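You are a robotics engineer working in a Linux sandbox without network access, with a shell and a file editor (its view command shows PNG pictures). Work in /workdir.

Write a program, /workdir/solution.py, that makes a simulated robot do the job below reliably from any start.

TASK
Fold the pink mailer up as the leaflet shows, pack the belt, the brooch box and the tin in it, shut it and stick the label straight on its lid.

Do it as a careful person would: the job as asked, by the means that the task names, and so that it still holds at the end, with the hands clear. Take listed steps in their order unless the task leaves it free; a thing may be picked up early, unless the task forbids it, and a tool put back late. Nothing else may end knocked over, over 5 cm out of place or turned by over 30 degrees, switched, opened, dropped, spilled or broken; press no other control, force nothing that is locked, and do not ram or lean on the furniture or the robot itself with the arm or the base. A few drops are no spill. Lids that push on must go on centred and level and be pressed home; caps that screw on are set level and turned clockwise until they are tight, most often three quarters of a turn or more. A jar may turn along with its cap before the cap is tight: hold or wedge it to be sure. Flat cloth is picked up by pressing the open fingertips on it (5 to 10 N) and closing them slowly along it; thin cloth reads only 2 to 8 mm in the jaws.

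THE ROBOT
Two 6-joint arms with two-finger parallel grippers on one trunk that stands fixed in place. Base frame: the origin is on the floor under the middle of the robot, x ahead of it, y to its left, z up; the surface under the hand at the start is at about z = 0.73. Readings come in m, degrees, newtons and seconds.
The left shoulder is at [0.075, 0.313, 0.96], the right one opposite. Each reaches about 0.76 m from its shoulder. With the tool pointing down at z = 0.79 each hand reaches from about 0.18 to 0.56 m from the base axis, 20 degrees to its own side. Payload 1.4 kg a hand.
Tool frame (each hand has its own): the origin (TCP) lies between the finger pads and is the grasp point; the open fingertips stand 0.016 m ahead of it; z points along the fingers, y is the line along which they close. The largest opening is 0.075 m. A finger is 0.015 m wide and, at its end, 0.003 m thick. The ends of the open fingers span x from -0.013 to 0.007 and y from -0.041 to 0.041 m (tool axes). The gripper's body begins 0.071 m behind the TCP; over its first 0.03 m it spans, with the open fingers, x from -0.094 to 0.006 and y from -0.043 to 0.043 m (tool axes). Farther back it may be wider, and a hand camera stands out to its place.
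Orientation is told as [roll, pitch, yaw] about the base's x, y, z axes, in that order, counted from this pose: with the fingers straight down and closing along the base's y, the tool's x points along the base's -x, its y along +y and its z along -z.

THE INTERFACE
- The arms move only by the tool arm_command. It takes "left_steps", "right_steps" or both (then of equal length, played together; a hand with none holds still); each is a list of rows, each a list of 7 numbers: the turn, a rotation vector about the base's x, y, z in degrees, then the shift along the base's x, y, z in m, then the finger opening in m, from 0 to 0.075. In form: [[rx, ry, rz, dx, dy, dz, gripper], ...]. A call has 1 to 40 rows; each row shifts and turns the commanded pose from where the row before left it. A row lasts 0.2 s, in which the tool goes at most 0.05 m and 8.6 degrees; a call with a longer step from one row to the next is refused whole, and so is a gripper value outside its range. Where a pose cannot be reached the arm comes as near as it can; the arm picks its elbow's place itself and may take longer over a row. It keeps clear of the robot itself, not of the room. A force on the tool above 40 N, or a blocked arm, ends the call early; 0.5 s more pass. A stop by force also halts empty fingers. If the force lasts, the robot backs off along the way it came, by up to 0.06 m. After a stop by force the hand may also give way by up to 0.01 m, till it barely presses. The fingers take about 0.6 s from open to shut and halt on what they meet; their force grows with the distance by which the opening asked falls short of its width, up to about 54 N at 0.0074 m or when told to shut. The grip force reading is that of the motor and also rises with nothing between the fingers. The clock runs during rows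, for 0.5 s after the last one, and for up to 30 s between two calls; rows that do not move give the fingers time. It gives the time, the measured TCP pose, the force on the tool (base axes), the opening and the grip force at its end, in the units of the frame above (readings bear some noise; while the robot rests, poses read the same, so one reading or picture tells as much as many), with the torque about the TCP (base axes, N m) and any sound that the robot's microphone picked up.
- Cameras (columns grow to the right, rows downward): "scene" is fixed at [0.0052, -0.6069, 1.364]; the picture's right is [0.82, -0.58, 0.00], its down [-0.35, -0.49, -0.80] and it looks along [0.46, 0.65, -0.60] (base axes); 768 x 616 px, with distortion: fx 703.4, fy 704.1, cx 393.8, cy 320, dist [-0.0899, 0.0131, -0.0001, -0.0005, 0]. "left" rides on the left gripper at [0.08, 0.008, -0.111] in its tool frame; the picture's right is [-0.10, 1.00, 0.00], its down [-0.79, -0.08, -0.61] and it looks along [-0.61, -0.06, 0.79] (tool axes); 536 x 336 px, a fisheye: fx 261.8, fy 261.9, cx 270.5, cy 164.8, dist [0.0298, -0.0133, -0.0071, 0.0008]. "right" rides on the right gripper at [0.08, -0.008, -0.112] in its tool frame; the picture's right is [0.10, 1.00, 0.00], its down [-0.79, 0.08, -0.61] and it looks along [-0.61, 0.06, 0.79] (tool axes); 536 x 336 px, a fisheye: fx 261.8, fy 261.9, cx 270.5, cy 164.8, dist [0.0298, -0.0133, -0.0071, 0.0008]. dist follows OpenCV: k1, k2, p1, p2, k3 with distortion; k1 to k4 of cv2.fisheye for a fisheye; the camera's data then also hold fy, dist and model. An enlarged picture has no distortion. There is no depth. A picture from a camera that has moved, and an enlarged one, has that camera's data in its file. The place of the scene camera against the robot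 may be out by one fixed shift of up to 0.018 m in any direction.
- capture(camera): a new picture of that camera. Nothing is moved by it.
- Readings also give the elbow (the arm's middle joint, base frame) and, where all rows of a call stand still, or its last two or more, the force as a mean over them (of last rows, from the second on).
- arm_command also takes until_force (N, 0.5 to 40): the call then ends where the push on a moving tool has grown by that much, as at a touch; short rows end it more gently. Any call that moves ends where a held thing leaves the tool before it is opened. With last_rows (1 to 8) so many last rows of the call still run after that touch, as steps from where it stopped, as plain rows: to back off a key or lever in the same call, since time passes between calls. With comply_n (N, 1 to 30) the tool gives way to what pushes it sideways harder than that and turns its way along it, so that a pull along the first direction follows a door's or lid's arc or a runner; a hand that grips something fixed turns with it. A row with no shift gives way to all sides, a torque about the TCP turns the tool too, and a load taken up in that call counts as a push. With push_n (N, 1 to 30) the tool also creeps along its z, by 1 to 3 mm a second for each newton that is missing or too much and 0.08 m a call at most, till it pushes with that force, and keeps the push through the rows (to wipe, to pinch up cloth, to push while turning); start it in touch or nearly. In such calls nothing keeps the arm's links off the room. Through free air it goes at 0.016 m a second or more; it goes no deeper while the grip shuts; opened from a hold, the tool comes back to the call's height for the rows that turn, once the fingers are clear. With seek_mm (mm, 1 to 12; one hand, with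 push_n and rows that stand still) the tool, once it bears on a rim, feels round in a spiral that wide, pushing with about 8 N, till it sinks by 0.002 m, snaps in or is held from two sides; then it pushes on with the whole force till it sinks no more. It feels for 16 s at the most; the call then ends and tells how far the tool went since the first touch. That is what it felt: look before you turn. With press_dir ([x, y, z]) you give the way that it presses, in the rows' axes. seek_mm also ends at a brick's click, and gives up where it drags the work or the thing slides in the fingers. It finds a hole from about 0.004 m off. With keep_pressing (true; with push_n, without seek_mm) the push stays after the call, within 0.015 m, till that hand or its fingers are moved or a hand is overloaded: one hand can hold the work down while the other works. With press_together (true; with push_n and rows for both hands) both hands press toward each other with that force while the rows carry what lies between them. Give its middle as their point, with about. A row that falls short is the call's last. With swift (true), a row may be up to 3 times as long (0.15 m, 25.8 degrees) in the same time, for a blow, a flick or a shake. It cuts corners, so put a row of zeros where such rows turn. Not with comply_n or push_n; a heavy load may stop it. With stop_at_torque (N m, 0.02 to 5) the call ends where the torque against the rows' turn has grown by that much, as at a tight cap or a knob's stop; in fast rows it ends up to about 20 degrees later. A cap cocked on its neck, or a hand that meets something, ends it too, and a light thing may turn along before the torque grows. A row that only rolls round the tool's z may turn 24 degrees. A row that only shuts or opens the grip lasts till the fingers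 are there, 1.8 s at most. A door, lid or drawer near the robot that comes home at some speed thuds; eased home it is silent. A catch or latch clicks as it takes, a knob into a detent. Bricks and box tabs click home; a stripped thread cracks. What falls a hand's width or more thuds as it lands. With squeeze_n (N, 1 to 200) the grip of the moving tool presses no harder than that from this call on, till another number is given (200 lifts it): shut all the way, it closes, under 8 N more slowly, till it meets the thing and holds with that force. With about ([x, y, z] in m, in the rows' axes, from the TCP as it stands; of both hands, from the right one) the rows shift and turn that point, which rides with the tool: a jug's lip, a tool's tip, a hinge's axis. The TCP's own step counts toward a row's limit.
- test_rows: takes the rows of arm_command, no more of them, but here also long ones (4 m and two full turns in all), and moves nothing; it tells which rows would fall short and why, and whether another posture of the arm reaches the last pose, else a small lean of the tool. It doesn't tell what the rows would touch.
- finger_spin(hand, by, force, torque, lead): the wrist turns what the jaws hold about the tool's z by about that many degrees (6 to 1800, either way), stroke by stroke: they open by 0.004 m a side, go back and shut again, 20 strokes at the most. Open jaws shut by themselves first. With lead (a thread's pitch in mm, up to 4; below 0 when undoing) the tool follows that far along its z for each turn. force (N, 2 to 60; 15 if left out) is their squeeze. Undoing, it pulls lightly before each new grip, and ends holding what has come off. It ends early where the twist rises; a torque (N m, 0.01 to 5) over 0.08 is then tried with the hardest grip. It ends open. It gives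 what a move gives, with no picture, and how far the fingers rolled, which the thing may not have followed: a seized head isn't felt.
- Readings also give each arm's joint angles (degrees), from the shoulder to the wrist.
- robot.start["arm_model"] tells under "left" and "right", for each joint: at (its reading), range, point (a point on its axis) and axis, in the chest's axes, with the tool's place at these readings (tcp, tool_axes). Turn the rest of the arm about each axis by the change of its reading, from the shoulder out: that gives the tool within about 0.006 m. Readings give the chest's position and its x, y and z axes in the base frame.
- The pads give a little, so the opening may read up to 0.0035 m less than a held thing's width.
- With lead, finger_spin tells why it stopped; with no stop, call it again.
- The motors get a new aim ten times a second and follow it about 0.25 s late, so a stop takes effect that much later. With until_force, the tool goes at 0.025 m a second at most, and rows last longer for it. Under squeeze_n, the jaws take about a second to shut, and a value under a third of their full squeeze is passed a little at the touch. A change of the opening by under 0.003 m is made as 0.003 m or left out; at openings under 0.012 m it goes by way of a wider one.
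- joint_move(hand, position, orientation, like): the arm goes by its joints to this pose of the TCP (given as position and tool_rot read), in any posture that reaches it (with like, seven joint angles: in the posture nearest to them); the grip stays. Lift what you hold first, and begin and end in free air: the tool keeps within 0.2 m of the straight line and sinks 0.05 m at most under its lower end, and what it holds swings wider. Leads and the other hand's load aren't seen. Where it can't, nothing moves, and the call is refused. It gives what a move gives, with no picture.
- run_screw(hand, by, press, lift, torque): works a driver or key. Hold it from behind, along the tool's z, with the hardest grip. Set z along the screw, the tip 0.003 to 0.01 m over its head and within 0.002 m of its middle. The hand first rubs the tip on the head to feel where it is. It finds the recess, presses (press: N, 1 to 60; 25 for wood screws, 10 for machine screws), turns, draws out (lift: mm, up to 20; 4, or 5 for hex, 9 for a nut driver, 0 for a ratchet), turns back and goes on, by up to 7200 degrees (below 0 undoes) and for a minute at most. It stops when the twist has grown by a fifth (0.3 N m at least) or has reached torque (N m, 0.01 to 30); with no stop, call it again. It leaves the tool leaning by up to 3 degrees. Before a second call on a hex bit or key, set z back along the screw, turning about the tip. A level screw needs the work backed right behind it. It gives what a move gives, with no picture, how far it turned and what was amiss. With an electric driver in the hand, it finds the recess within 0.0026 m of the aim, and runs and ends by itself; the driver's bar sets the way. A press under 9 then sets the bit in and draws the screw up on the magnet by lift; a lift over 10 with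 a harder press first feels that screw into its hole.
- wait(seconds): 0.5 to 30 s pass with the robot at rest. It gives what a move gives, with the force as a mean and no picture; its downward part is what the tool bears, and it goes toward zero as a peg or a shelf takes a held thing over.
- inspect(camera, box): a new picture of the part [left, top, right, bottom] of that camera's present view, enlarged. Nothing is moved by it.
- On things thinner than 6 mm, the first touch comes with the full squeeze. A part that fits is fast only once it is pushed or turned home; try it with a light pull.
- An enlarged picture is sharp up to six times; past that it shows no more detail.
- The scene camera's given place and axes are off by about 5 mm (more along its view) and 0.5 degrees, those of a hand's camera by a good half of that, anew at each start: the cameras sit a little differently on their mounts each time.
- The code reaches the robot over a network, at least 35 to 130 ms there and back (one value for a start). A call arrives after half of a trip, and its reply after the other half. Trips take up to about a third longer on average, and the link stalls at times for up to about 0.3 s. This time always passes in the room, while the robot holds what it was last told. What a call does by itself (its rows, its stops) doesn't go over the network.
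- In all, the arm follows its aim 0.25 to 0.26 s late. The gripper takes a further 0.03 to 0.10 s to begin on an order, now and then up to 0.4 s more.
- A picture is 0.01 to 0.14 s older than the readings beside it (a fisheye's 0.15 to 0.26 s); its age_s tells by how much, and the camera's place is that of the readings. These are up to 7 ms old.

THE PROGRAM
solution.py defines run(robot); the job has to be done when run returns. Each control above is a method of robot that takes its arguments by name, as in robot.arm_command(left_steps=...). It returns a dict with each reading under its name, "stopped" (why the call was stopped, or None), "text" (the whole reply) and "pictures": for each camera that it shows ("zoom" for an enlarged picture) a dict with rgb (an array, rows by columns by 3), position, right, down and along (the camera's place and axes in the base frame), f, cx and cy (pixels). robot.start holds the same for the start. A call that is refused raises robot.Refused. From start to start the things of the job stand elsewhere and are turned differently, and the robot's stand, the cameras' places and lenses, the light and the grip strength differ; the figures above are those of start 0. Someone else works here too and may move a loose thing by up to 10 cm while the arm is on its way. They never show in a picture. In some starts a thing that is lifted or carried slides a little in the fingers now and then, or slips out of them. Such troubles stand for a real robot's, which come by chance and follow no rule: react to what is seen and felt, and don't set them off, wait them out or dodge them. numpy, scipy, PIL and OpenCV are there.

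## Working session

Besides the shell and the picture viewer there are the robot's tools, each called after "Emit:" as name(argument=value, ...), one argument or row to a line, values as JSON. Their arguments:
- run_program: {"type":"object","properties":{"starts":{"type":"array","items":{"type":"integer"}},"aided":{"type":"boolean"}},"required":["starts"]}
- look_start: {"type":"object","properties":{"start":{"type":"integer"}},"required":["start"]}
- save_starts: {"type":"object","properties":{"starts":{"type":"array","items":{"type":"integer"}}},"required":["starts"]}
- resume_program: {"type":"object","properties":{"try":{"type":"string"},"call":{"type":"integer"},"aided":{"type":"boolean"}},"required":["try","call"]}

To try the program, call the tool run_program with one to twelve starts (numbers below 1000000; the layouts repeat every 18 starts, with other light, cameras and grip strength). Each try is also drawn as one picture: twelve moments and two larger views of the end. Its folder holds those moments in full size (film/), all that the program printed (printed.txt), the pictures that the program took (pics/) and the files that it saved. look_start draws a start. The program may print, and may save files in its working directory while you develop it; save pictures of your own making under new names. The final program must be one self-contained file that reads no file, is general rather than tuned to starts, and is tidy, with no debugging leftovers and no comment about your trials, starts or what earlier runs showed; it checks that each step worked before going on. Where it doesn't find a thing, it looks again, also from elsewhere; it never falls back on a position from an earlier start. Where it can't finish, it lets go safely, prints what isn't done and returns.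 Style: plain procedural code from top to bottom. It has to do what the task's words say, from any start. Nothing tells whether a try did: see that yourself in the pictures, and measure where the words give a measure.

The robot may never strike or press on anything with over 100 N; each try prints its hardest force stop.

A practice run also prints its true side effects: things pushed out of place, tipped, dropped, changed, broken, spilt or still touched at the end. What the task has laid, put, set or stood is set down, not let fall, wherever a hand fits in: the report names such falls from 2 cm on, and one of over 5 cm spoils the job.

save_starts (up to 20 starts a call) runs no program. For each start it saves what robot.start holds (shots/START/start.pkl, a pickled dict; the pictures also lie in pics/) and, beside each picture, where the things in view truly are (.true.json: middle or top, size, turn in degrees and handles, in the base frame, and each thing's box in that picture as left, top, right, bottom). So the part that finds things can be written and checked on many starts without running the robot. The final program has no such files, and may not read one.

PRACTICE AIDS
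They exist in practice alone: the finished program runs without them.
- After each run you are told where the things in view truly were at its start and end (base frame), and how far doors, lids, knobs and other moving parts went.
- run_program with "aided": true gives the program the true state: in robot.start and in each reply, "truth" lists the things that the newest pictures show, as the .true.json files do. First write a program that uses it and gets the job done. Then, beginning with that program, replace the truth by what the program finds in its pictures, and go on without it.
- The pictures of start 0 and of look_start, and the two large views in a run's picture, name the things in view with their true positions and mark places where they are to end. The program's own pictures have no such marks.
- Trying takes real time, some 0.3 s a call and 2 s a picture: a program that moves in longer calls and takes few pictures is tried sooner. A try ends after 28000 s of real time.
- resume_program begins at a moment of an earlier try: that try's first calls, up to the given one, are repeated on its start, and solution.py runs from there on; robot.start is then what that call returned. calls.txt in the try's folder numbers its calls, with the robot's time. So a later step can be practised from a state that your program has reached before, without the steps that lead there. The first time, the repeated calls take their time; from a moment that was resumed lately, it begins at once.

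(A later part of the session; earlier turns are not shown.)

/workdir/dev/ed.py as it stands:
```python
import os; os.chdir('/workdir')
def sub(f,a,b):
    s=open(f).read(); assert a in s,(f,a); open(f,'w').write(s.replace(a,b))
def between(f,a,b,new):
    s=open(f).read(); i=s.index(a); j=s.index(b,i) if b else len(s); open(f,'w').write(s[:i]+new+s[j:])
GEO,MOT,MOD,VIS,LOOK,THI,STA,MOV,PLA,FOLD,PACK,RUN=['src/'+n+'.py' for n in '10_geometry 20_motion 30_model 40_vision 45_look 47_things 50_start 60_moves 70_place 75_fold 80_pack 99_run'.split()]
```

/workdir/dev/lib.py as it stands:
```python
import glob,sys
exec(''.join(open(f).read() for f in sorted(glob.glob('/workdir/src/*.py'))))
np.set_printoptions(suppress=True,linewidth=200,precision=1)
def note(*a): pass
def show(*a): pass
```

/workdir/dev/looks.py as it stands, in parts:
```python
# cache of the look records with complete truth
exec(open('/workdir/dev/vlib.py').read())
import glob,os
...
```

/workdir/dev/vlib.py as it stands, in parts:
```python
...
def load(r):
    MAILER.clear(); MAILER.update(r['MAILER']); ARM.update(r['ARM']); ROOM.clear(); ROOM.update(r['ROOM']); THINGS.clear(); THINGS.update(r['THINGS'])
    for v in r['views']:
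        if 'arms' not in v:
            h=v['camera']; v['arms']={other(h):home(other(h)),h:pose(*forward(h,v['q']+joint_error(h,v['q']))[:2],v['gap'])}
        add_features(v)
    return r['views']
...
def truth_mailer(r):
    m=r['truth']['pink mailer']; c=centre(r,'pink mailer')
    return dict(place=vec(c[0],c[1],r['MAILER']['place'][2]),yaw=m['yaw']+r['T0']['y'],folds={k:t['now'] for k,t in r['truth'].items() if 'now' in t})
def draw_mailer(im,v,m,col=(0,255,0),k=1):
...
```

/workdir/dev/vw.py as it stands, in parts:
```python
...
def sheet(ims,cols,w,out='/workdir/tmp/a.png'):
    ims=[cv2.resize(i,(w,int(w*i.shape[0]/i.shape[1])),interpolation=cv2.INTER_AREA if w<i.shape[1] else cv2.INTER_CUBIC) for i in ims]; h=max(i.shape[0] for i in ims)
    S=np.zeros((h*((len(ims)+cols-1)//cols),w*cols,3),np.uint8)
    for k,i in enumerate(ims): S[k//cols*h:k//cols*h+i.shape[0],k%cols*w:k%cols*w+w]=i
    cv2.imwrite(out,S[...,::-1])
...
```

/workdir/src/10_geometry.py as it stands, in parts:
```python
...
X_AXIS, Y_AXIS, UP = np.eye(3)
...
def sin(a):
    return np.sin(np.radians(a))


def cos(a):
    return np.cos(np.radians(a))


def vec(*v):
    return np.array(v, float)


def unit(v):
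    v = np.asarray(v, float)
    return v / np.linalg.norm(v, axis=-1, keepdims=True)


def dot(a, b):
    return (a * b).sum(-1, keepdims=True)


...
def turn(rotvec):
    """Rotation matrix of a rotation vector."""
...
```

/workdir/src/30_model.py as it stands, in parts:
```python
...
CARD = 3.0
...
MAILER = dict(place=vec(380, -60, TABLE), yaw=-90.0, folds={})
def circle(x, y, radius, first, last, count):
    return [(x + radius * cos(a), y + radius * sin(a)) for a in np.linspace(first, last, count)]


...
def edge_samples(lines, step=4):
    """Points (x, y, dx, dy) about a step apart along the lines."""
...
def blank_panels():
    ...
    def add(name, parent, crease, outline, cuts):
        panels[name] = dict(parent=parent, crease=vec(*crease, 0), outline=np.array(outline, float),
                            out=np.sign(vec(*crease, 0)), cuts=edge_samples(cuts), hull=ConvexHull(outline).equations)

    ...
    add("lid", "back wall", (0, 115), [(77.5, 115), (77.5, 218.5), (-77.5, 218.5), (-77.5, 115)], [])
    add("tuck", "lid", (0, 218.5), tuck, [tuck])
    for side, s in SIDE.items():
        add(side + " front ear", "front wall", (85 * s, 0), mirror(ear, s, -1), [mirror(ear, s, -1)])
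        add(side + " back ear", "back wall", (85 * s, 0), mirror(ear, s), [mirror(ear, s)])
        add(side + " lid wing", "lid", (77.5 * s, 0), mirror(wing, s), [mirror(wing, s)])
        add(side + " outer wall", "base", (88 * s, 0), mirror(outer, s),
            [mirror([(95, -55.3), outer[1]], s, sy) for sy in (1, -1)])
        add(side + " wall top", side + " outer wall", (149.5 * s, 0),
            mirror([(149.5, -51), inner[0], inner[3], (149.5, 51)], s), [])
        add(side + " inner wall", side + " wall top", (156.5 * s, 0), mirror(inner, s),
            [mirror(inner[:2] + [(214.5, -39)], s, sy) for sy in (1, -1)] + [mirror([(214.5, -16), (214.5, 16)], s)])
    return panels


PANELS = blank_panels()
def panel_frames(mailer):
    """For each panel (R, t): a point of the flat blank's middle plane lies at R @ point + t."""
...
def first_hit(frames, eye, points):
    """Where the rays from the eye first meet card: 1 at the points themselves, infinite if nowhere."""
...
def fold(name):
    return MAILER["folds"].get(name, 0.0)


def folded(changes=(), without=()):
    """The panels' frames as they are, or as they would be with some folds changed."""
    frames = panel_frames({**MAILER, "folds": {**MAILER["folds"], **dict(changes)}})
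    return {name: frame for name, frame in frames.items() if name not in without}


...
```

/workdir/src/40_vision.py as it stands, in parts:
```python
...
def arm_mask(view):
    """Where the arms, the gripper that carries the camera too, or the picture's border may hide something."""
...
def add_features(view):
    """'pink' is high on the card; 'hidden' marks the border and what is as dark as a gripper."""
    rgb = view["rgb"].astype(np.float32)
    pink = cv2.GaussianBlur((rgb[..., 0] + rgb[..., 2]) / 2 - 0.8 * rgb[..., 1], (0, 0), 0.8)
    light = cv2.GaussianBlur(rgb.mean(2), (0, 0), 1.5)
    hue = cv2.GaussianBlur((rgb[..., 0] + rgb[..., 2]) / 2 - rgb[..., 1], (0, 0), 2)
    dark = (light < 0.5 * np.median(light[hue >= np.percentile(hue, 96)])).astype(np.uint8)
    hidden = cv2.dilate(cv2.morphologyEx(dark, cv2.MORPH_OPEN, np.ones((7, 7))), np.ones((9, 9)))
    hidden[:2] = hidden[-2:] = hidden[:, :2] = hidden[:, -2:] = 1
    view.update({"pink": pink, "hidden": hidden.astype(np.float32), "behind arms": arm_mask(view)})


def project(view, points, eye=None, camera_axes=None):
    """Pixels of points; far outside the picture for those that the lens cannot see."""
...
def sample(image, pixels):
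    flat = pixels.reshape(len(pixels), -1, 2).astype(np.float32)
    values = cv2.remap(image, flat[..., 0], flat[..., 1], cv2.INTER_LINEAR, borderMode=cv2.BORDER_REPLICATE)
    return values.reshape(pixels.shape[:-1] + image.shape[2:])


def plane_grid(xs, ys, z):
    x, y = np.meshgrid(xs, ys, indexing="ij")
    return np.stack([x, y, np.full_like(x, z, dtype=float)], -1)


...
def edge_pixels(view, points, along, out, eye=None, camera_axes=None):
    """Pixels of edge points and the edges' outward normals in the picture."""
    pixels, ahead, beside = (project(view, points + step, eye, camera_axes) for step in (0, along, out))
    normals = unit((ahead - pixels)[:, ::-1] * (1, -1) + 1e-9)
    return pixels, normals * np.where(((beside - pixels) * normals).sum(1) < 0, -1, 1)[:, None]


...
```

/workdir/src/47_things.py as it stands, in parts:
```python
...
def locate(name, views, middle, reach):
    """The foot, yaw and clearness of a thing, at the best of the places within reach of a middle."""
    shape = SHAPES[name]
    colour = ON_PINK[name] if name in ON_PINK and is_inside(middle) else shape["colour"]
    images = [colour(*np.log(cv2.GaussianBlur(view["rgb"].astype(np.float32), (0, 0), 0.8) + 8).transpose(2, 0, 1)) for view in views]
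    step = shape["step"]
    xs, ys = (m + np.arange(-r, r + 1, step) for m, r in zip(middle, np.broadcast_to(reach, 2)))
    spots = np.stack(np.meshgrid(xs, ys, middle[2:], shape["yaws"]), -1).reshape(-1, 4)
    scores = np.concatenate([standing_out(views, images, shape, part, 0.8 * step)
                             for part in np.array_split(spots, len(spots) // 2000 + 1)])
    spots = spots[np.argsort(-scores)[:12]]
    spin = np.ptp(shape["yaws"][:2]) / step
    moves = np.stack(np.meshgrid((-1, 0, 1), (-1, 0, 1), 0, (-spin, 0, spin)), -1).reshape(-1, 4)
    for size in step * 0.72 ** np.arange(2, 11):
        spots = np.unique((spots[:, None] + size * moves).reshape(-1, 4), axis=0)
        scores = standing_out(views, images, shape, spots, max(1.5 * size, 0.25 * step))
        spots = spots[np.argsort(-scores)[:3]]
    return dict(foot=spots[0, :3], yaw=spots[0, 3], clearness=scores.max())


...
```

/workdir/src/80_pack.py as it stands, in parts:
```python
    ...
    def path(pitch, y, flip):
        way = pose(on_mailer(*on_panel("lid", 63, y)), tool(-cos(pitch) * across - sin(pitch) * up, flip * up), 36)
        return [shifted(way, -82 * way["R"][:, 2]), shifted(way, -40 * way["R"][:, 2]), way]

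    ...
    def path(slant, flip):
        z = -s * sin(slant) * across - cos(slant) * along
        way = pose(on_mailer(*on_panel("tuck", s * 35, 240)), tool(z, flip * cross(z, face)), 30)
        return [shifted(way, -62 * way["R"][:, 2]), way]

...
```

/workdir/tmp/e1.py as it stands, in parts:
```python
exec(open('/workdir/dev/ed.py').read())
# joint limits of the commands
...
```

View /workdir/tmp/a.png

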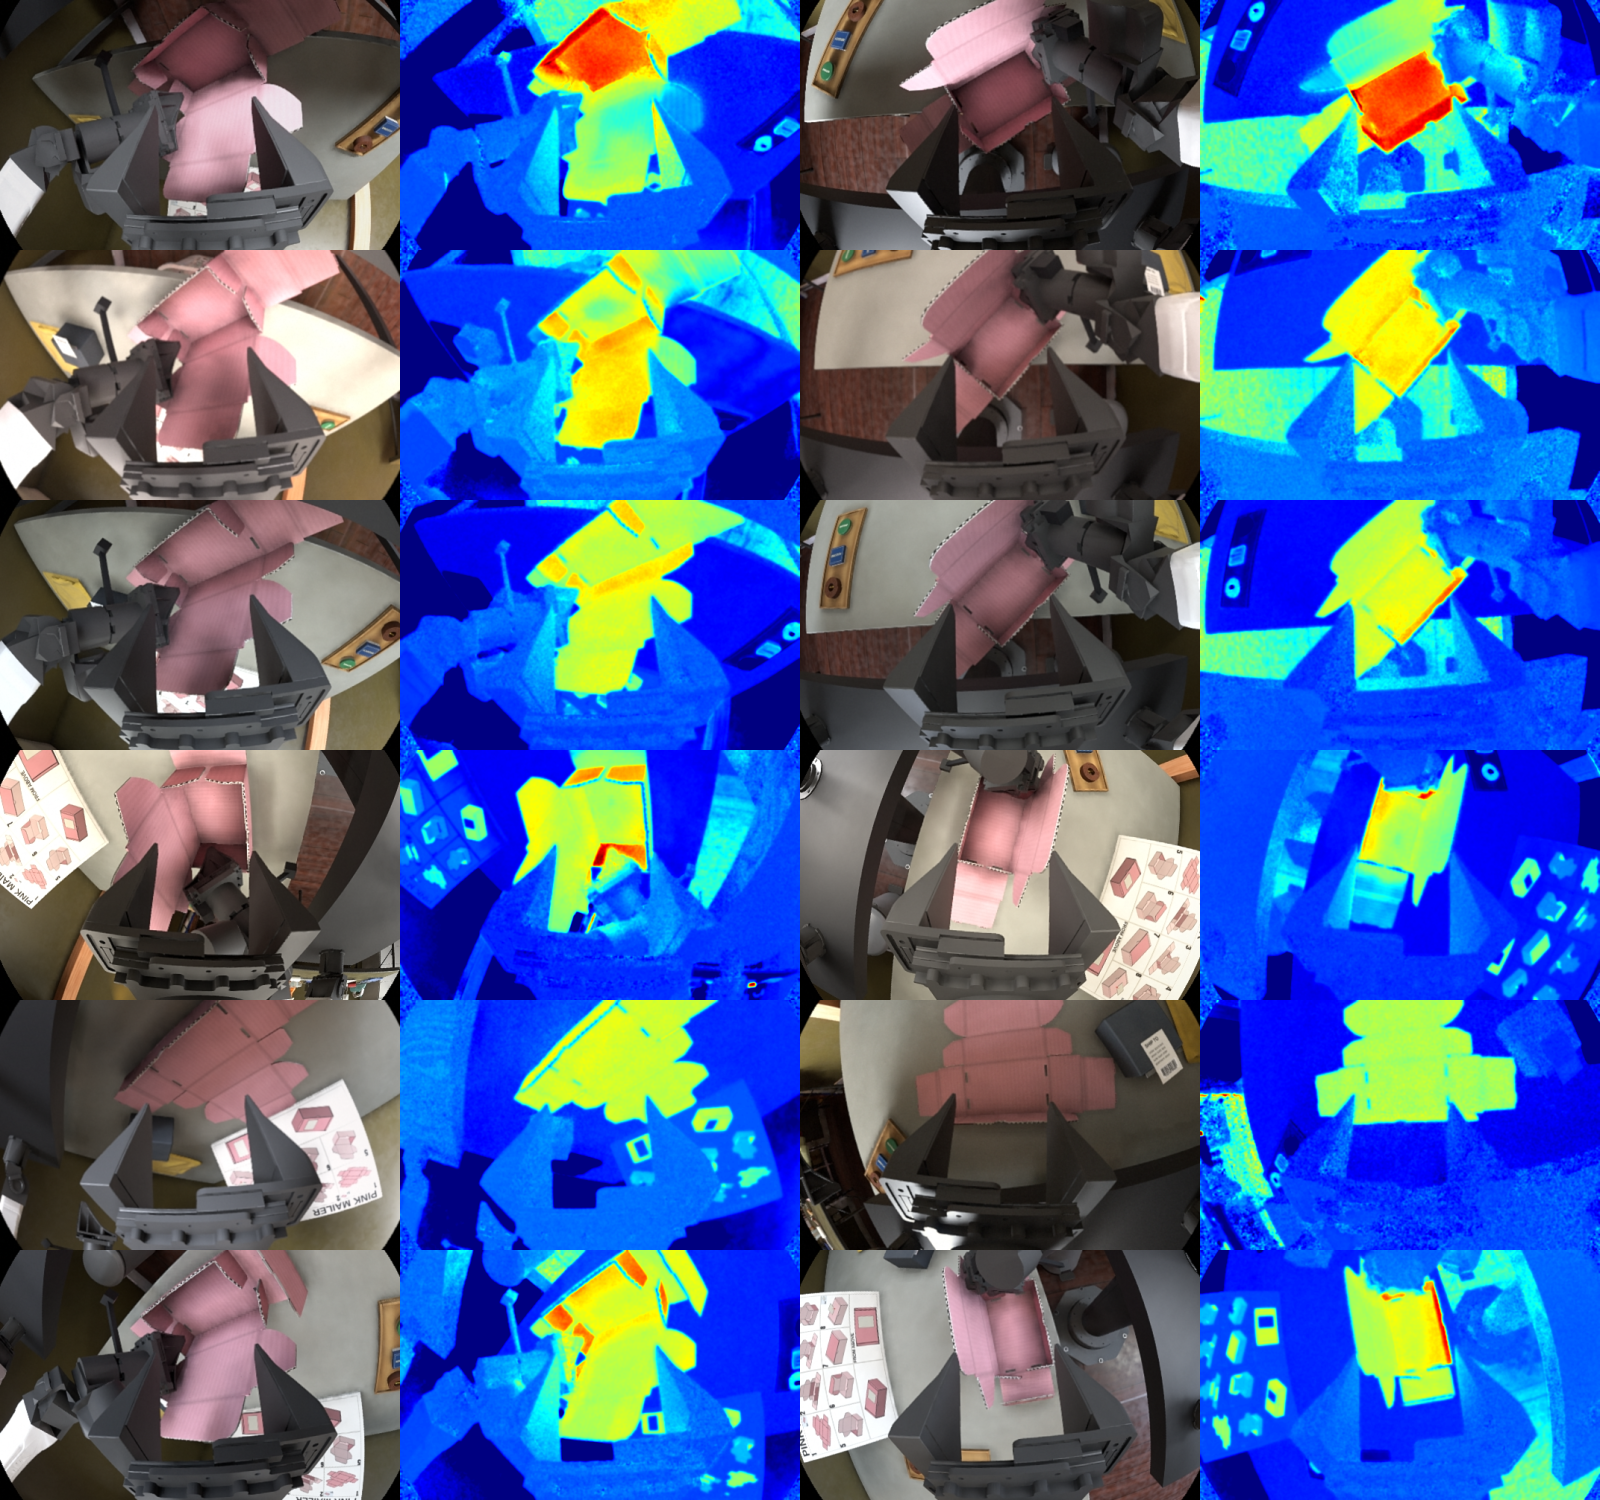

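```bash
cd /workdir; cat tmp/dryall.txt | cut -c1-330; cat > src/44_fit.py <<'E'


# ---------------------------------------------------------------- fitting the folded mailer to pictures

def family(name, without=()):
    """A panel and those that hang on it."""
    return [name] + [kin for child, panel in PANELS.items() if panel["parent"] == name and child not in without
                     for kin in family(child, without)]


def rims(mailer, names):
    """Points round some panels, the directions out of the panels there, and their normals."""
    frames, parts = panel_frames(mailer), []
    for name in names:
        (R, t), rim = frames[name], PANELS[name]["rim"]
        parts.append([rim[:, :2] @ R[:, :2].T + t, rim[:, :1:-1] * (1, -1) @ R[:, :2].T, R[:, 2] + 0 * rim[:, :1]])
    return np.concatenate(parts, 1)


def rim_scores(view, points, out, normals, width):
    """1 where a rim has card within it and another tone outside, below 0 where no card is, 0 where it is hidden."""
    points = points + np.sign(dot(view["eye"] - points, normals)) * CARD / 2 * normals
    inner, outer = (sample(view["tones"], project(view, points + k * width * out)) for k in (-1, 1))
    card = np.clip(((inner[..., 0] + inner[..., 2]) / 2 - inner[..., 1] - 0.02) / 0.06, 0, 1)
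    contrast = ((inner - outer)[..., :3] ** 2).sum(-1)
    return (card * contrast / (contrast + 0.03) * (1 - outer[..., 3]) - 0.7 * (1 - card)) * (1 - inner[..., 3])


def on_show(view, mailer, points, out):
    return first_hit(panel_frames(mailer), view["eye"], points - out) > 0.975


def fit_place(views, mailer, width, reach, without=(), count=1):
    """The best places within so many steps of the width, as mailers."""
    points, out, normals = rims(mailer, family("base", without))[:, ::1 + int(width / 4)]
    steps, spins = np.arange(-reach, reach + 1) * width, np.arange(-min(reach, 5), min(reach, 5) + 1) * width / 2
    shifts = plane_grid(steps, steps, 0).reshape(-1, 1, 3)
    scores = np.zeros((len(spins), len(shifts)))
    for view in views:
        shown = on_show(view, mailer, points, out)
        for score, spin in zip(scores, spins if shown.any() else ()):
            T = turn(spin * UP).T
            turned = (points[shown] - mailer["place"]) @ T + mailer["place"]
            score += rim_scores(view, turned + shifts, out[shown] @ T, normals[shown] @ T, width).sum(1)
    best = []
    for i, k in zip(*np.unravel_index(np.argsort(-scores, axis=None), scores.shape)):
        place = mailer["place"] + shifts[k, 0]
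        if all(np.linalg.norm(place - found["place"]) > 3 * width for found in best):
            best.append(dict(mailer, place=place, yaw=mailer["yaw"] + spins[i]))
        if len(best) == count:
            break
    return best


def refolded(mailer, name, angle, steady=()):
    """The mailer with one fold changed; the steady panels that hang on it keep their direction."""
    folds = dict(mailer["folds"])
    for child in steady:
        if PANELS[child]["parent"] == name and PANELS[child]["out"] @ PANELS[name]["out"] > 0:
            folds[child] = folds.get(child, 0) + folds.get(name, 0) - angle
    folds.update({name: float(angle), name.replace("inner wall", "wall top"): float(angle)})
    return dict(mailer, folds=folds)


def fit_fold(views, choices, panels, width, tolls=0.0):
    """Of some mailers that differ in a fold, the one whose panels show best."""
    points, out, normals = np.stack([rims(mailer, panels) for mailer in choices], 1)
    rest = {name: frame for name, frame in panel_frames(choices[0]).items() if name not in panels}
    total = -tolls
    for view in views:
        scores = rim_scores(view, points, out, normals, width)
        shown = first_hit(rest, view["eye"], (points - out).reshape(-1, 3)).reshape(scores.shape) > 0.975
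        total = total + np.where(shown, scores, np.minimum(scores, 0)).sum(1)
    return choices[total.argmax()]


def fit_near(views, mailer, names):
    """(mailer, how clearly it shows) from a guess at its place."""
    for width, reach in ((6, 3), (3, 2)):
        mailer, = fit_place(views, mailer, width, reach, names)
    for name in names:
        angles = np.arange(-6, 126, 3.0)
        mailer = fit_fold(views, [refolded(mailer, name, a) for a in angles], family(name, names), 3.5,
                          np.minimum(np.abs(angles - fold(name)), 30) / 5)
    for width in (2.5, 1.5):
        mailer, = fit_place(views, mailer, 0.6 * width, 2)
        for name in names:
            for steady in {(), tuple(set(names) & set(family(name)[1:]))}:
                angles = mailer["folds"][name] + np.arange(-5, 6) * width / 3
                mailer = fit_fold(views, [refolded(mailer, name, a, steady) for a in angles], family(name), width)
    points, out, normals = rims(mailer, PANELS)
    scores = np.concatenate([rim_scores(view, points, out, normals, 2)[np.isinf(first_hit(panel_frames(mailer), view["eye"], points + 4 * out))]
                             for view in views])
    return mailer, scores.sum() / (np.count_nonzero(scores) + 10)


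def fit_mailer(views, names):
    """Find where the mailer lies and how far some panels are folded. Tells whether it was made out."""
    names = [name for name in PANELS if name in names and "wall top" not in name]
    mailer, clearness = fit_near(views, dict(MAILER), names)
    if clearness < 0.55:
        guesses = fit_place(views, dict(MAILER), 11, 12, names, 3)
        mailer, clearness = max([(mailer, clearness)] + [fit_near(views, guess, names) for guess in guesses], key=lambda fit: fit[1])
    report(views, names, mailer, clearness)  #dev
    if clearness > 0.3:
        MAILER.update(mailer)
    return clearness > 0.3
E
python3 - <<'E'
exec(open('/workdir/dev/ed.py').read())
sub(MOD,'''cuts=edge_samples(cuts), hull=ConvexHull(outline).equations)''','''cuts=edge_samples(cuts), hull=ConvexHull(outline).equations,
                            rim=edge_samples([outline + outline[:1]] * ("wall top" not in name), 8))''')
sub(VIS,'''    view.update({"pink": pink, "hidden": hidden.astype(np.float32), "behind arms": arm_mask(view)})
''','''    view.update({"pink": pink, "hidden": hidden.astype(np.float32), "behind arms": arm_mask(view)})
    view["tones"] = np.dstack([np.log(cv2.GaussianBlur(rgb, (0, 0), 0.8) + 8), view["behind arms"]])
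''')
sub(VIS,'''"""'pink' is high on the card; 'hidden' marks the border and what is as dark as a gripper."""''','''"""'pink' is high on the card; 'hidden' marks the border and what is as dark as a gripper; 'tones' are logarithms."""''')
sub(THI,'''    images = [colour(*np.log(cv2.GaussianBlur(view["rgb"].astype(np.float32), (0, 0), 0.8) + 8).transpose(2, 0, 1)) for view in views]''','''    images = [colour(*view["tones"].transpose(2, 0, 1)[:3]) for view in views]''')
E
cat > dev/t_fit.py <<'E'
# t_fit.py glob [stride [phase]] ; SHIFT=mm displaces the guess
exec(open('/workdir/dev/vlib.py').read())
import glob,os
def report(views,names,m,c): global GOT; GOT=(m,c,names)
ab=lambda k:''.join(w[0] for w in k.split())
rng=np.random.default_rng(0)
for f in sorted(glob.glob(f'/workdir/tmp/looks/{sys.argv[1]}*'))[int(sys.argv[3]) if len(sys.argv)>3 else 0::int(sys.argv[2]) if len(sys.argv)>2 else 1]:
    r=pickle.load(open(f,'rb')); V=load(r); T=truth_mailer(r); t0=time.time()
    for k,a in T['folds'].items():
        if k not in r['names'] and r['truth'][k]['n']>=r['n']-2 and abs(a-fold(k))>15: MAILER['folds']={**MAILER['folds'],k:a}
    if os.environ.get('SHIFT'):
        a=rng.uniform(0,360); MAILER['place']=MAILER['place']+float(os.environ['SHIFT'])*vec(cos(a),sin(a),0); MAILER['yaw']+=rng.uniform(-15,15)
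    was=dict(MAILER); fit_mailer(V,r['names']); m,c,names=GOT
    d=(m['place']-T['place'])@turn(T['yaw']*UP)
    print(os.path.basename(f)[:-4],len(V),f"c={c:.2f} d={d[0]:.1f},{d[1]:.1f},{m['yaw']-T['yaw']:.1f} tilt={r['truth']['pink mailer']['tilt']} t={time.time()-t0:.1f}",
      *[f"{ab(k)}:{was['folds'].get(k,0):.0f}>{m['folds'][k]:.0f}/{T['folds'].get(k,0):.0f}"+'?'*(k not in r['truth'] or r['truth'][k]['n']<r['n']-2) for k in names],flush=True)
    if os.environ.get('DRAW'): sheet([draw_mailer(v['rgb'].copy(),v,m) for v in V],3,536)
E
export OMP_NUM_THREADS=1 OPENBLAS_NUM_THREADS=1; python3 dev/t_fit.py 073_13
```

```text
073_13_0205 6 c=0.08 d=-0.6,-1.4,0.2 tilt=0 t=6.8 fw:0>-2/0
073_13_0255 6 c=0.12 d=-0.5,-1.2,0.2 tilt=0 t=5.5 fw:9>6/9
073_13_0347 6 c=0.02 d=-1.1,-1.0,0.2 tilt=0 t=4.7 fw:82>130/82
073_13_0397 6 c=0.12 d=-0.0,1.0,0.0 tilt=0 t=5.5 fw:82>81/82 bw:9>-5/0 l:-0>5/0?
073_13_0447 6 c=0.13 d=-0.7,0.1,-0.2 tilt=0 t=5.2 fw:82>82/81 bw:9>-5/0 l:0>5/0?
073_13_0497 6 c=0.11 d=0.2,0.5,0.2 tilt=0 t=5.5 fw:81>82/81 bw:9>-6/0 l:0>6/0?
073_13_0541 6 c=0.19 d=-0.1,-0.1,0.0 tilt=6 t=5.6 fw:81>130/81 bw:9>-5/7 l:0>5/-2?
073_13_0619 6 c=0.21 d=-1.0,1.0,0.3 tilt=0 t=5.3 fw:81>129/81 bw:80>84/80 l:0>-2/1
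073_13_0657 3 c=0.37 d=-0.2,-1.2,0.2 tilt=0 t=2.2 bw:80>78/78
073_13_0764 6 c=0.22 d=-0.5,-1.5,0.8 tilt=0 t=6.3 fw:89>130/82 bw:78>72/73 rfe:91>-1/91 rbe:91>89/87
073_13_0806 3 c=0.33 d=-6.4,-1.3,0.5 tilt=0 t=2.2 bw:73>74/73
073_13_0913 6 c=0.27 d=-1.4,-1.0,0.8 tilt=0 t=5.5 fw:90>83/82 bw:73>72/72 lfe:91>93/90 lbe:91>92/89
073_13_0947 3 c=0.24 d=-2.5,-1.7,0.5 tilt=0 t=2.4 lfe:90>94/90? lbe:89>88/89
073_13_1011 6 c=0.29 d=-1.7,1.0,-0.2 tilt=0 t=5.2 bw:90>92/91 lbe:89>87/90? low:90>98/90? liw:90>56/93?
073_13_1037 3 c=0.12 d=-112.8,-10.5,2.4 tilt=0 t=1.6
073_13_1101 6 c=0.28 d=-0.4,-2.0,1.0 tilt=0 t=4.2 row:90>94/90 riw:90>64/92
073_13_1316 6 c=0.28 d=-0.3,-0.9,1.0 tilt=0 t=3.7 l:0>-2/-1
073_13_1350 3 c=0.32 d=-3.4,-0.7,1.5 tilt=0 t=2.8 l:-1>89/-0 t:1>85/1 llw:0>76/0?
073_13_1398 3 c=0.24 d=-3.4,-0.6,-0.2 tilt=0 t=2.3 l:-0>91/-0 t:68>83/66
073_13_1471 6 c=0.31 d=0.4,0.5,1.2 tilt=0 t=4.3 l:-0>91/-1 t:66>85/66 llw:94>115/91
073_13_1509 3 c=0.34 d=2.4,0.5,-0.5 tilt=0 t=2.7 l:-1>89/-0 t:66>87/66 rlw:0>76/0
073_13_1580 6 c=0.39 d=-0.6,0.4,0.5 tilt=0 t=4.2 l:-0>88/-0 t:66>101/66 rlw:94>72/89
073_13_1642 6 c=0.34 d=-0.8,-2.4,0.4 tilt=0 t=3.7 l:90>91/91 t:90>88/88
073_13_1763 6 c=0.33 d=-0.5,-1.5,0.0 tilt=0 t=2.6
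073_13_1898 6 c=0.36 d=0.6,-1.1,0.2 tilt=0 t=2.8
```

```bash
cd /workdir; export OMP_NUM_THREADS=1 OPENBLAS_NUM_THREADS=1; python3 - <<'E'
exec(open('dev/vlib.py').read())
r=pickle.load(open('tmp/looks/073_13_0619.pkl','rb')); V=load(r); T=truth_mailer(r); T['place']=T['place']+turn(T['yaw']*UP)@vec(-1,1,0)
ims=[]
for v in (V[0],V[2],V[4]):
    im=cv2.resize(v['rgb'],None,fx=3,fy=3,interpolation=cv2.INTER_CUBIC)
    P,O,N=rims(T,PANELS); sh=on_show(v,T,P,O); S=rim_scores(v,P,O,N,2)
    Q=project(v,P+np.sign(dot(v['eye']-P,N))*1.5*N)*3+1
    for q,s,h in zip(Q,S,sh):
        if h and abs(q).max()<3000: cv2.circle(im,tuple(q.astype(int)),2,(0,0,255) if s<-0.1 else (0,255,0) if s>0.3 else (255,255,0),-1)
    ims.append(im[:700,400:1250])
sheet(ims,3,640)
E
```

```text
(no output)
```

View /workdir/tmp/a.png

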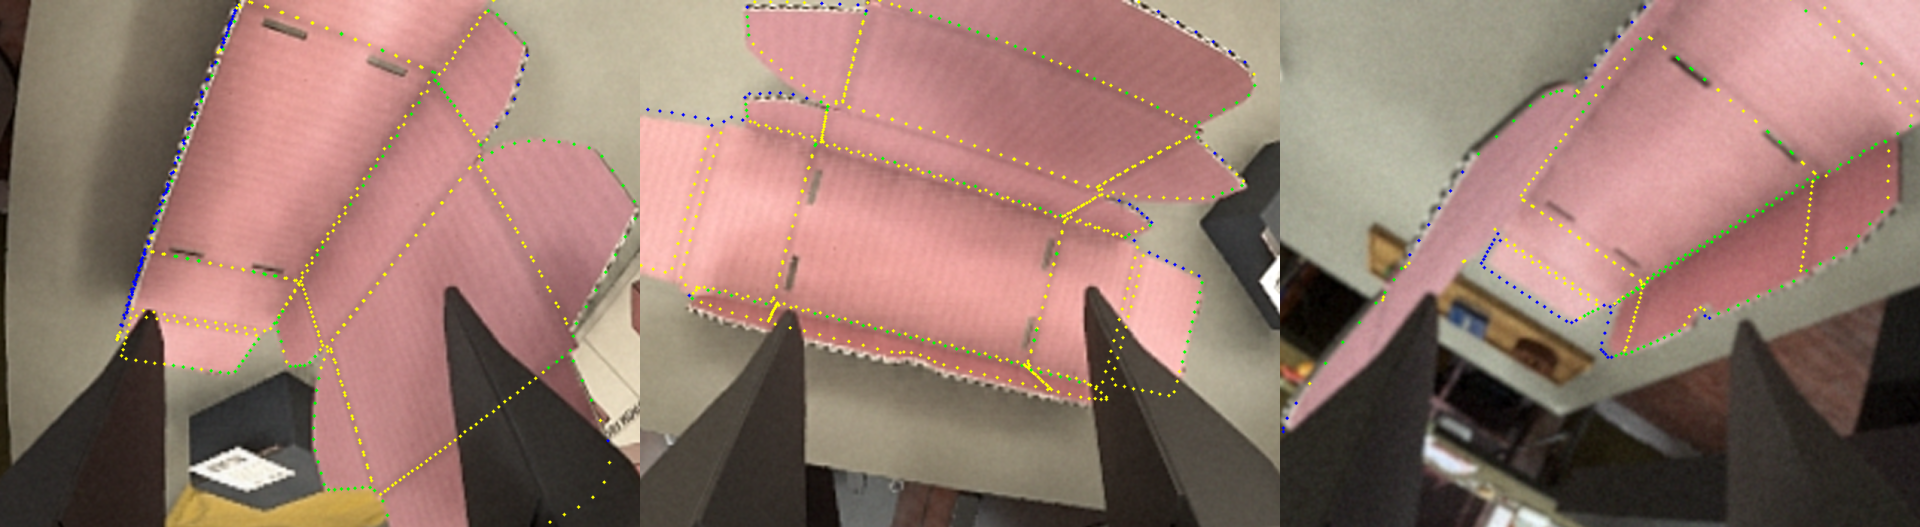

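```bash
cd /workdir; cat tmp/dryall.txt | cut -c1-360; cat > src/44_fit.py <<'E'


# ---------------------------------------------------------------- fitting the folded mailer to pictures

def family(name, without=()):
    """A panel and those that hang on it."""
    return [name] + [kin for child, panel in PANELS.items() if panel["parent"] == name and child not in without
                     for kin in family(child, without)]


def rims(mailer, names):
    """Points round some panels, the directions along and out of their rims, and the panels' normals."""
    frames, parts = panel_frames(mailer), []
    for name in names:
        (R, t), rim = frames[name], PANELS[name]["rim"]
        parts.append([rim[:, :2] @ R[:, :2].T + t, rim[:, 2:] @ R[:, :2].T, rim[:, :1:-1] * (1, -1) @ R[:, :2].T, R[:, 2] + 0 * rim[:, :1]])
    return np.concatenate(parts, 1)


def rim_scores(view, rim, width, shifts=0.0, slips=0.0):
    """1 where a rim has card within it and another tone outside, -1 far from any card, 0 where it is hidden.

    The rim may be shifted in the room, and slipped in the picture.
    """
    points, along, out, normals = rim
    facing = dot(unit(view["eye"] - points), normals)
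    points = points + np.sign(facing) * CARD / 2 * normals
    across = edge_pixels(view, points, along, out)[1]
    pixels = project(view, points + shifts) + slips + view["slip"]
    inner, outer = (sample(view["tones"], pixels + k * width * across) for k in (-1, 1))
    card = np.clip(((inner[..., 0] + inner[..., 2]) / 2 - inner[..., 1] - 0.02) / 0.05, 0, 1)
    contrast = ((inner - outer)[..., :3] ** 2).sum(-1)
    weight = np.minimum(np.abs(facing[..., 0]) / 0.25, 1) * (1 - inner[..., 3]) * (1 - outer[..., 3])
    return weight * card * contrast / (contrast + 0.04) - np.clip((sample(view["off card"], pixels) - width - 2) / 4, 0, 1)


def rims_on_show(view, mailer, names):
    rim = rims(mailer, names)
    return rim[:, first_hit(panel_frames(mailer), view["eye"], rim[0] - rim[2]) > 0.975]


def fit_place(views, mailer, width, step, reach, without=(), count=1):
    """The best places within reach, as mailers."""
    steps = np.arange(-reach, reach + 1) * step
    spins, shifts = steps[np.abs(steps) < 60] / 2, plane_grid(steps, steps, 0).reshape(-1, 1, 3)
    scores = np.zeros((len(spins), len(shifts)))
    for view in views:
        rim = rims_on_show(view, mailer, family("base", without))[:, ::1 + int(width / 4)]
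        rim[0] -= mailer["place"]
        for score, spin in zip(scores, spins if rim.size else ()):
            turned = rim @ turn(spin * UP).T
            turned[0] += mailer["place"]
            score += rim_scores(view, turned, width, shifts).sum(1)
    best = []
    for i, k in zip(*np.unravel_index(np.argsort(-scores, axis=None), scores.shape)):
        place = mailer["place"] + shifts[k, 0]
        if all(np.linalg.norm(place - found["place"]) > 3 * step for found in best):
            best.append(dict(mailer, place=place, yaw=mailer["yaw"] + spins[i]))
        if len(best) == count:
            break
    return best


def fit_slip(view, mailer):
    """A camera is never quite where it is reckoned, so its picture may be slipped by a few pixels."""
    steps, rim = np.arange(-4, 4.1, 0.5), rims_on_show(view, mailer, PANELS)
    slips = plane_grid(steps, steps, 0)[..., :2].reshape(-1, 1, 2)
    if rim.size:
        view["slip"] = slips[(rim_scores(view, rim, 1.5, slips=slips).sum(1) - 0.3 * dot(slips, slips).ravel()).argmax(), 0]


def refolded(mailer, name, angle, steady=()):
    """The mailer with one fold changed; the steady panels that hang on it keep their direction."""
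    folds = dict(mailer["folds"])
    for child in steady:
        folds[child] = folds.get(child, 0) + folds.get(name, 0) - angle
    folds.update({name: float(angle), name.replace("inner wall", "wall top"): float(angle)})
    return dict(mailer, folds=folds)


def fit_fold(views, choices, panels, width, tolls=0.0):
    """Of some mailers that differ in a fold, the one in which some panels show best."""
    rim = np.stack([rims(mailer, panels) for mailer in choices], 1)
    rest = {name: frame for name, frame in panel_frames(choices[0]).items() if name not in panels}
    total = -tolls
    for view in views:
        scores = rim_scores(view, rim, width)
        shown = first_hit(rest, view["eye"], (rim[0] - rim[2]).reshape(-1, 3)).reshape(scores.shape) > 0.975
        total = total + np.where(shown, scores, np.minimum(scores, 0)).sum(1)
    return choices[total.argmax()]


def refit_folds(views, mailer, names, width):
    for name in names:
        children = tuple(child for child in names if PANELS[child]["parent"] == name and PANELS[child]["out"] @ PANELS[name]["out"] > 0)
        for steady in sorted({(), children}):
            angles = mailer["folds"][name] + np.arange(-5, 6) * width / 3
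            mailer = fit_fold(views, [refolded(mailer, name, a, steady) for a in angles], family(name), width)
    return mailer


def fit_near(views, mailer, names):
    """(mailer, how clearly it shows) from a guess at its place."""
    for view in views:
        view["slip"] = np.zeros(2)
    for width, reach in ((6, 3), (3, 2)):
        mailer, = fit_place(views, mailer, width, width, reach, names)
    for name in names:
        angles = np.arange(-6, 121, 3.0)
        mailer = fit_fold(views, [refolded(mailer, name, a) for a in angles], family(name, names), 3.5,
                          np.minimum(np.abs(angles - fold(name)), 30) / 5)
    for width, step in ((3.5, 2), (2.5, 0.7)):
        mailer = refit_folds(views, mailer, names, width)
        mailer, = fit_place(views, mailer, width, step, 2)
    for view in views:
        fit_slip(view, mailer)
    mailer = refit_folds(views, mailer, names, 1.5)
    rim, frames = rims(mailer, PANELS), panel_frames(mailer)
    scores = np.concatenate([rim_scores(view, rim, 2.5)[np.isinf(first_hit(frames, view["eye"], rim[0] + 4 * rim[2]))] for view in views])
    return mailer, scores.sum() / (np.count_nonzero(scores) + 10)


def fit_mailer(views, names):
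    """Find where the mailer lies and how far some panels are folded. Tells whether it was made out."""
    names = [name for name in PANELS if name in names and "wall top" not in name]
    mailer, clearness = fit_near(views, dict(MAILER), names)
    if clearness < 0.45:
        guesses = fit_place(views, dict(MAILER), 11, 11, 12, names, 3)
        mailer, clearness = max([(mailer, clearness)] + [fit_near(views, guess, names) for guess in guesses], key=lambda fit: fit[1])
    report(views, names, mailer, clearness)  #dev
    if clearness > 0.3:
        MAILER.update(mailer)
    return clearness > 0.3
E
python3 - <<'E'
exec(open('/workdir/dev/ed.py').read())
sub(VIS,'''    view["tones"] = np.dstack([np.log(cv2.GaussianBlur(rgb, (0, 0), 0.8) + 8), view["behind arms"]])
''','''    tones = view["tones"] = np.dstack([np.log(cv2.GaussianBlur(rgb, (0, 0), 0.8) + 8), view["behind arms"]])
    card = ((tones[..., 0] + tones[..., 2]) / 2 - tones[..., 1] > 0.05) | (rgb[..., 0] > 250) | (view["behind arms"] > 0)
    view["off card"] = cv2.distanceTransform(1 - cv2.morphologyEx(card.astype(np.uint8), cv2.MORPH_OPEN, np.ones((3, 3))), cv2.DIST_L2, 3)
''')
sub(VIS,'''    normals = unit((ahead - pixels)[:, ::-1] * (1, -1) + 1e-9)
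    return pixels, normals * np.where(((beside - pixels) * normals).sum(1) < 0, -1, 1)[:, None]''','''    normals = unit((ahead - pixels)[..., ::-1] * (1, -1) + 1e-9)
    return pixels, normals * np.where(dot(beside - pixels, normals) < 0, -1, 1)''')
E
export OMP_NUM_THREADS=1 OPENBLAS_NUM_THREADS=1; python3 dev/t_fit.py 073_13 | cut -c8-
```

```text
0205 6 c=0.61 d=0.2,0.7,-0.1 tilt=0 t=0.9 fw:0>3/0
0255 6 c=0.64 d=0.7,0.6,0.3 tilt=0 t=1.0 fw:9>10/9
0347 6 c=0.49 d=1.3,-4.6,0.3 tilt=0 t=1.2 fw:82>107/82
0397 6 c=0.54 d=1.4,2.3,0.3 tilt=0 t=1.7 fw:82>77/82 bw:9>-2/0 l:-0>1/0?
0447 6 c=0.57 d=0.6,1.0,0.2 tilt=0 t=1.0 fw:82>78/81 bw:9>1/0 l:0>-2/0?
0497 6 c=0.55 d=1.6,1.3,0.3 tilt=0 t=1.6 fw:81>78/81 bw:9>-1/0 l:0>0/0?
0541 6 c=0.50 d=-2.6,1.6,0.0 tilt=6 t=2.0 fw:81>81/81 bw:9>-2/7 l:0>0/-2?
0619 6 c=0.51 d=0.3,2.4,0.3 tilt=0 t=1.7 fw:81>76/81 bw:80>81/80 l:0>3/1
0657 3 c=0.62 d=-1.9,2.9,-0.1 tilt=0 t=0.3 bw:80>78/78
0764 6 c=0.58 d=-2.3,2.0,0.3 tilt=0 t=0.9 fw:89>80/82 bw:78>74/73 rfe:91>89/91 rbe:91>86/87
0806 3 c=0.60 d=-3.3,2.5,1.6 tilt=0 t=0.3 bw:73>74/73
0913 6 c=0.63 d=-1.3,-1.7,0.8 tilt=0 t=1.0 fw:90>82/82 bw:73>72/72 lfe:91>91/90 lbe:91>90/89
0947 3 c=0.53 d=-1.8,1.2,1.8 tilt=0 t=0.7 lfe:90>89/90? lbe:89>89/89
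1011 6 c=0.58 d=-1.0,0.6,0.3 tilt=0 t=1.8 bw:90>91/91 lbe:89>85/90? low:90>92/90? liw:90>82/93?
1037 3 c=0.50 d=2.0,-1.1,0.6 tilt=0 t=0.5
1101 6 c=0.62 d=-0.3,-1.3,0.3 tilt=0 t=1.3 row:90>94/90 riw:90>50/92
1316 6 c=0.61 d=-2.1,0.3,1.0 tilt=0 t=1.2 l:0>-2/-1
1350 3 c=0.53 d=-1.6,-0.4,1.2 tilt=0 t=1.0 l:-1>90/-0 t:1>82/1 llw:0>72/0?
1398 3 c=0.37 d=-2.3,-0.1,0.8 tilt=0 t=3.9 l:-0>91/-0 t:68>82/66
1471 6 c=0.48 d=-1.0,-0.4,0.8 tilt=0 t=1.3 l:-0>90/-1 t:66>82/66 llw:94>72/91
1509 3 c=0.61 d=1.1,-2.0,0.3 tilt=0 t=0.6 l:-1>91/-0 t:66>82/66 rlw:0>72/0
1580 6 c=0.52 d=-0.7,1.0,0.3 tilt=0 t=1.1 l:-0>89/-0 t:66>83/66 rlw:94>72/89
1642 6 c=0.61 d=-1.6,-0.8,0.2 tilt=0 t=1.1 l:90>88/91 t:90>84/88
1763 6 c=0.56 d=-3.2,-1.6,0.7 tilt=0 t=0.4
1898 6 c=0.61 d=-2.2,-1.6,0.3 tilt=0 t=0.5
```

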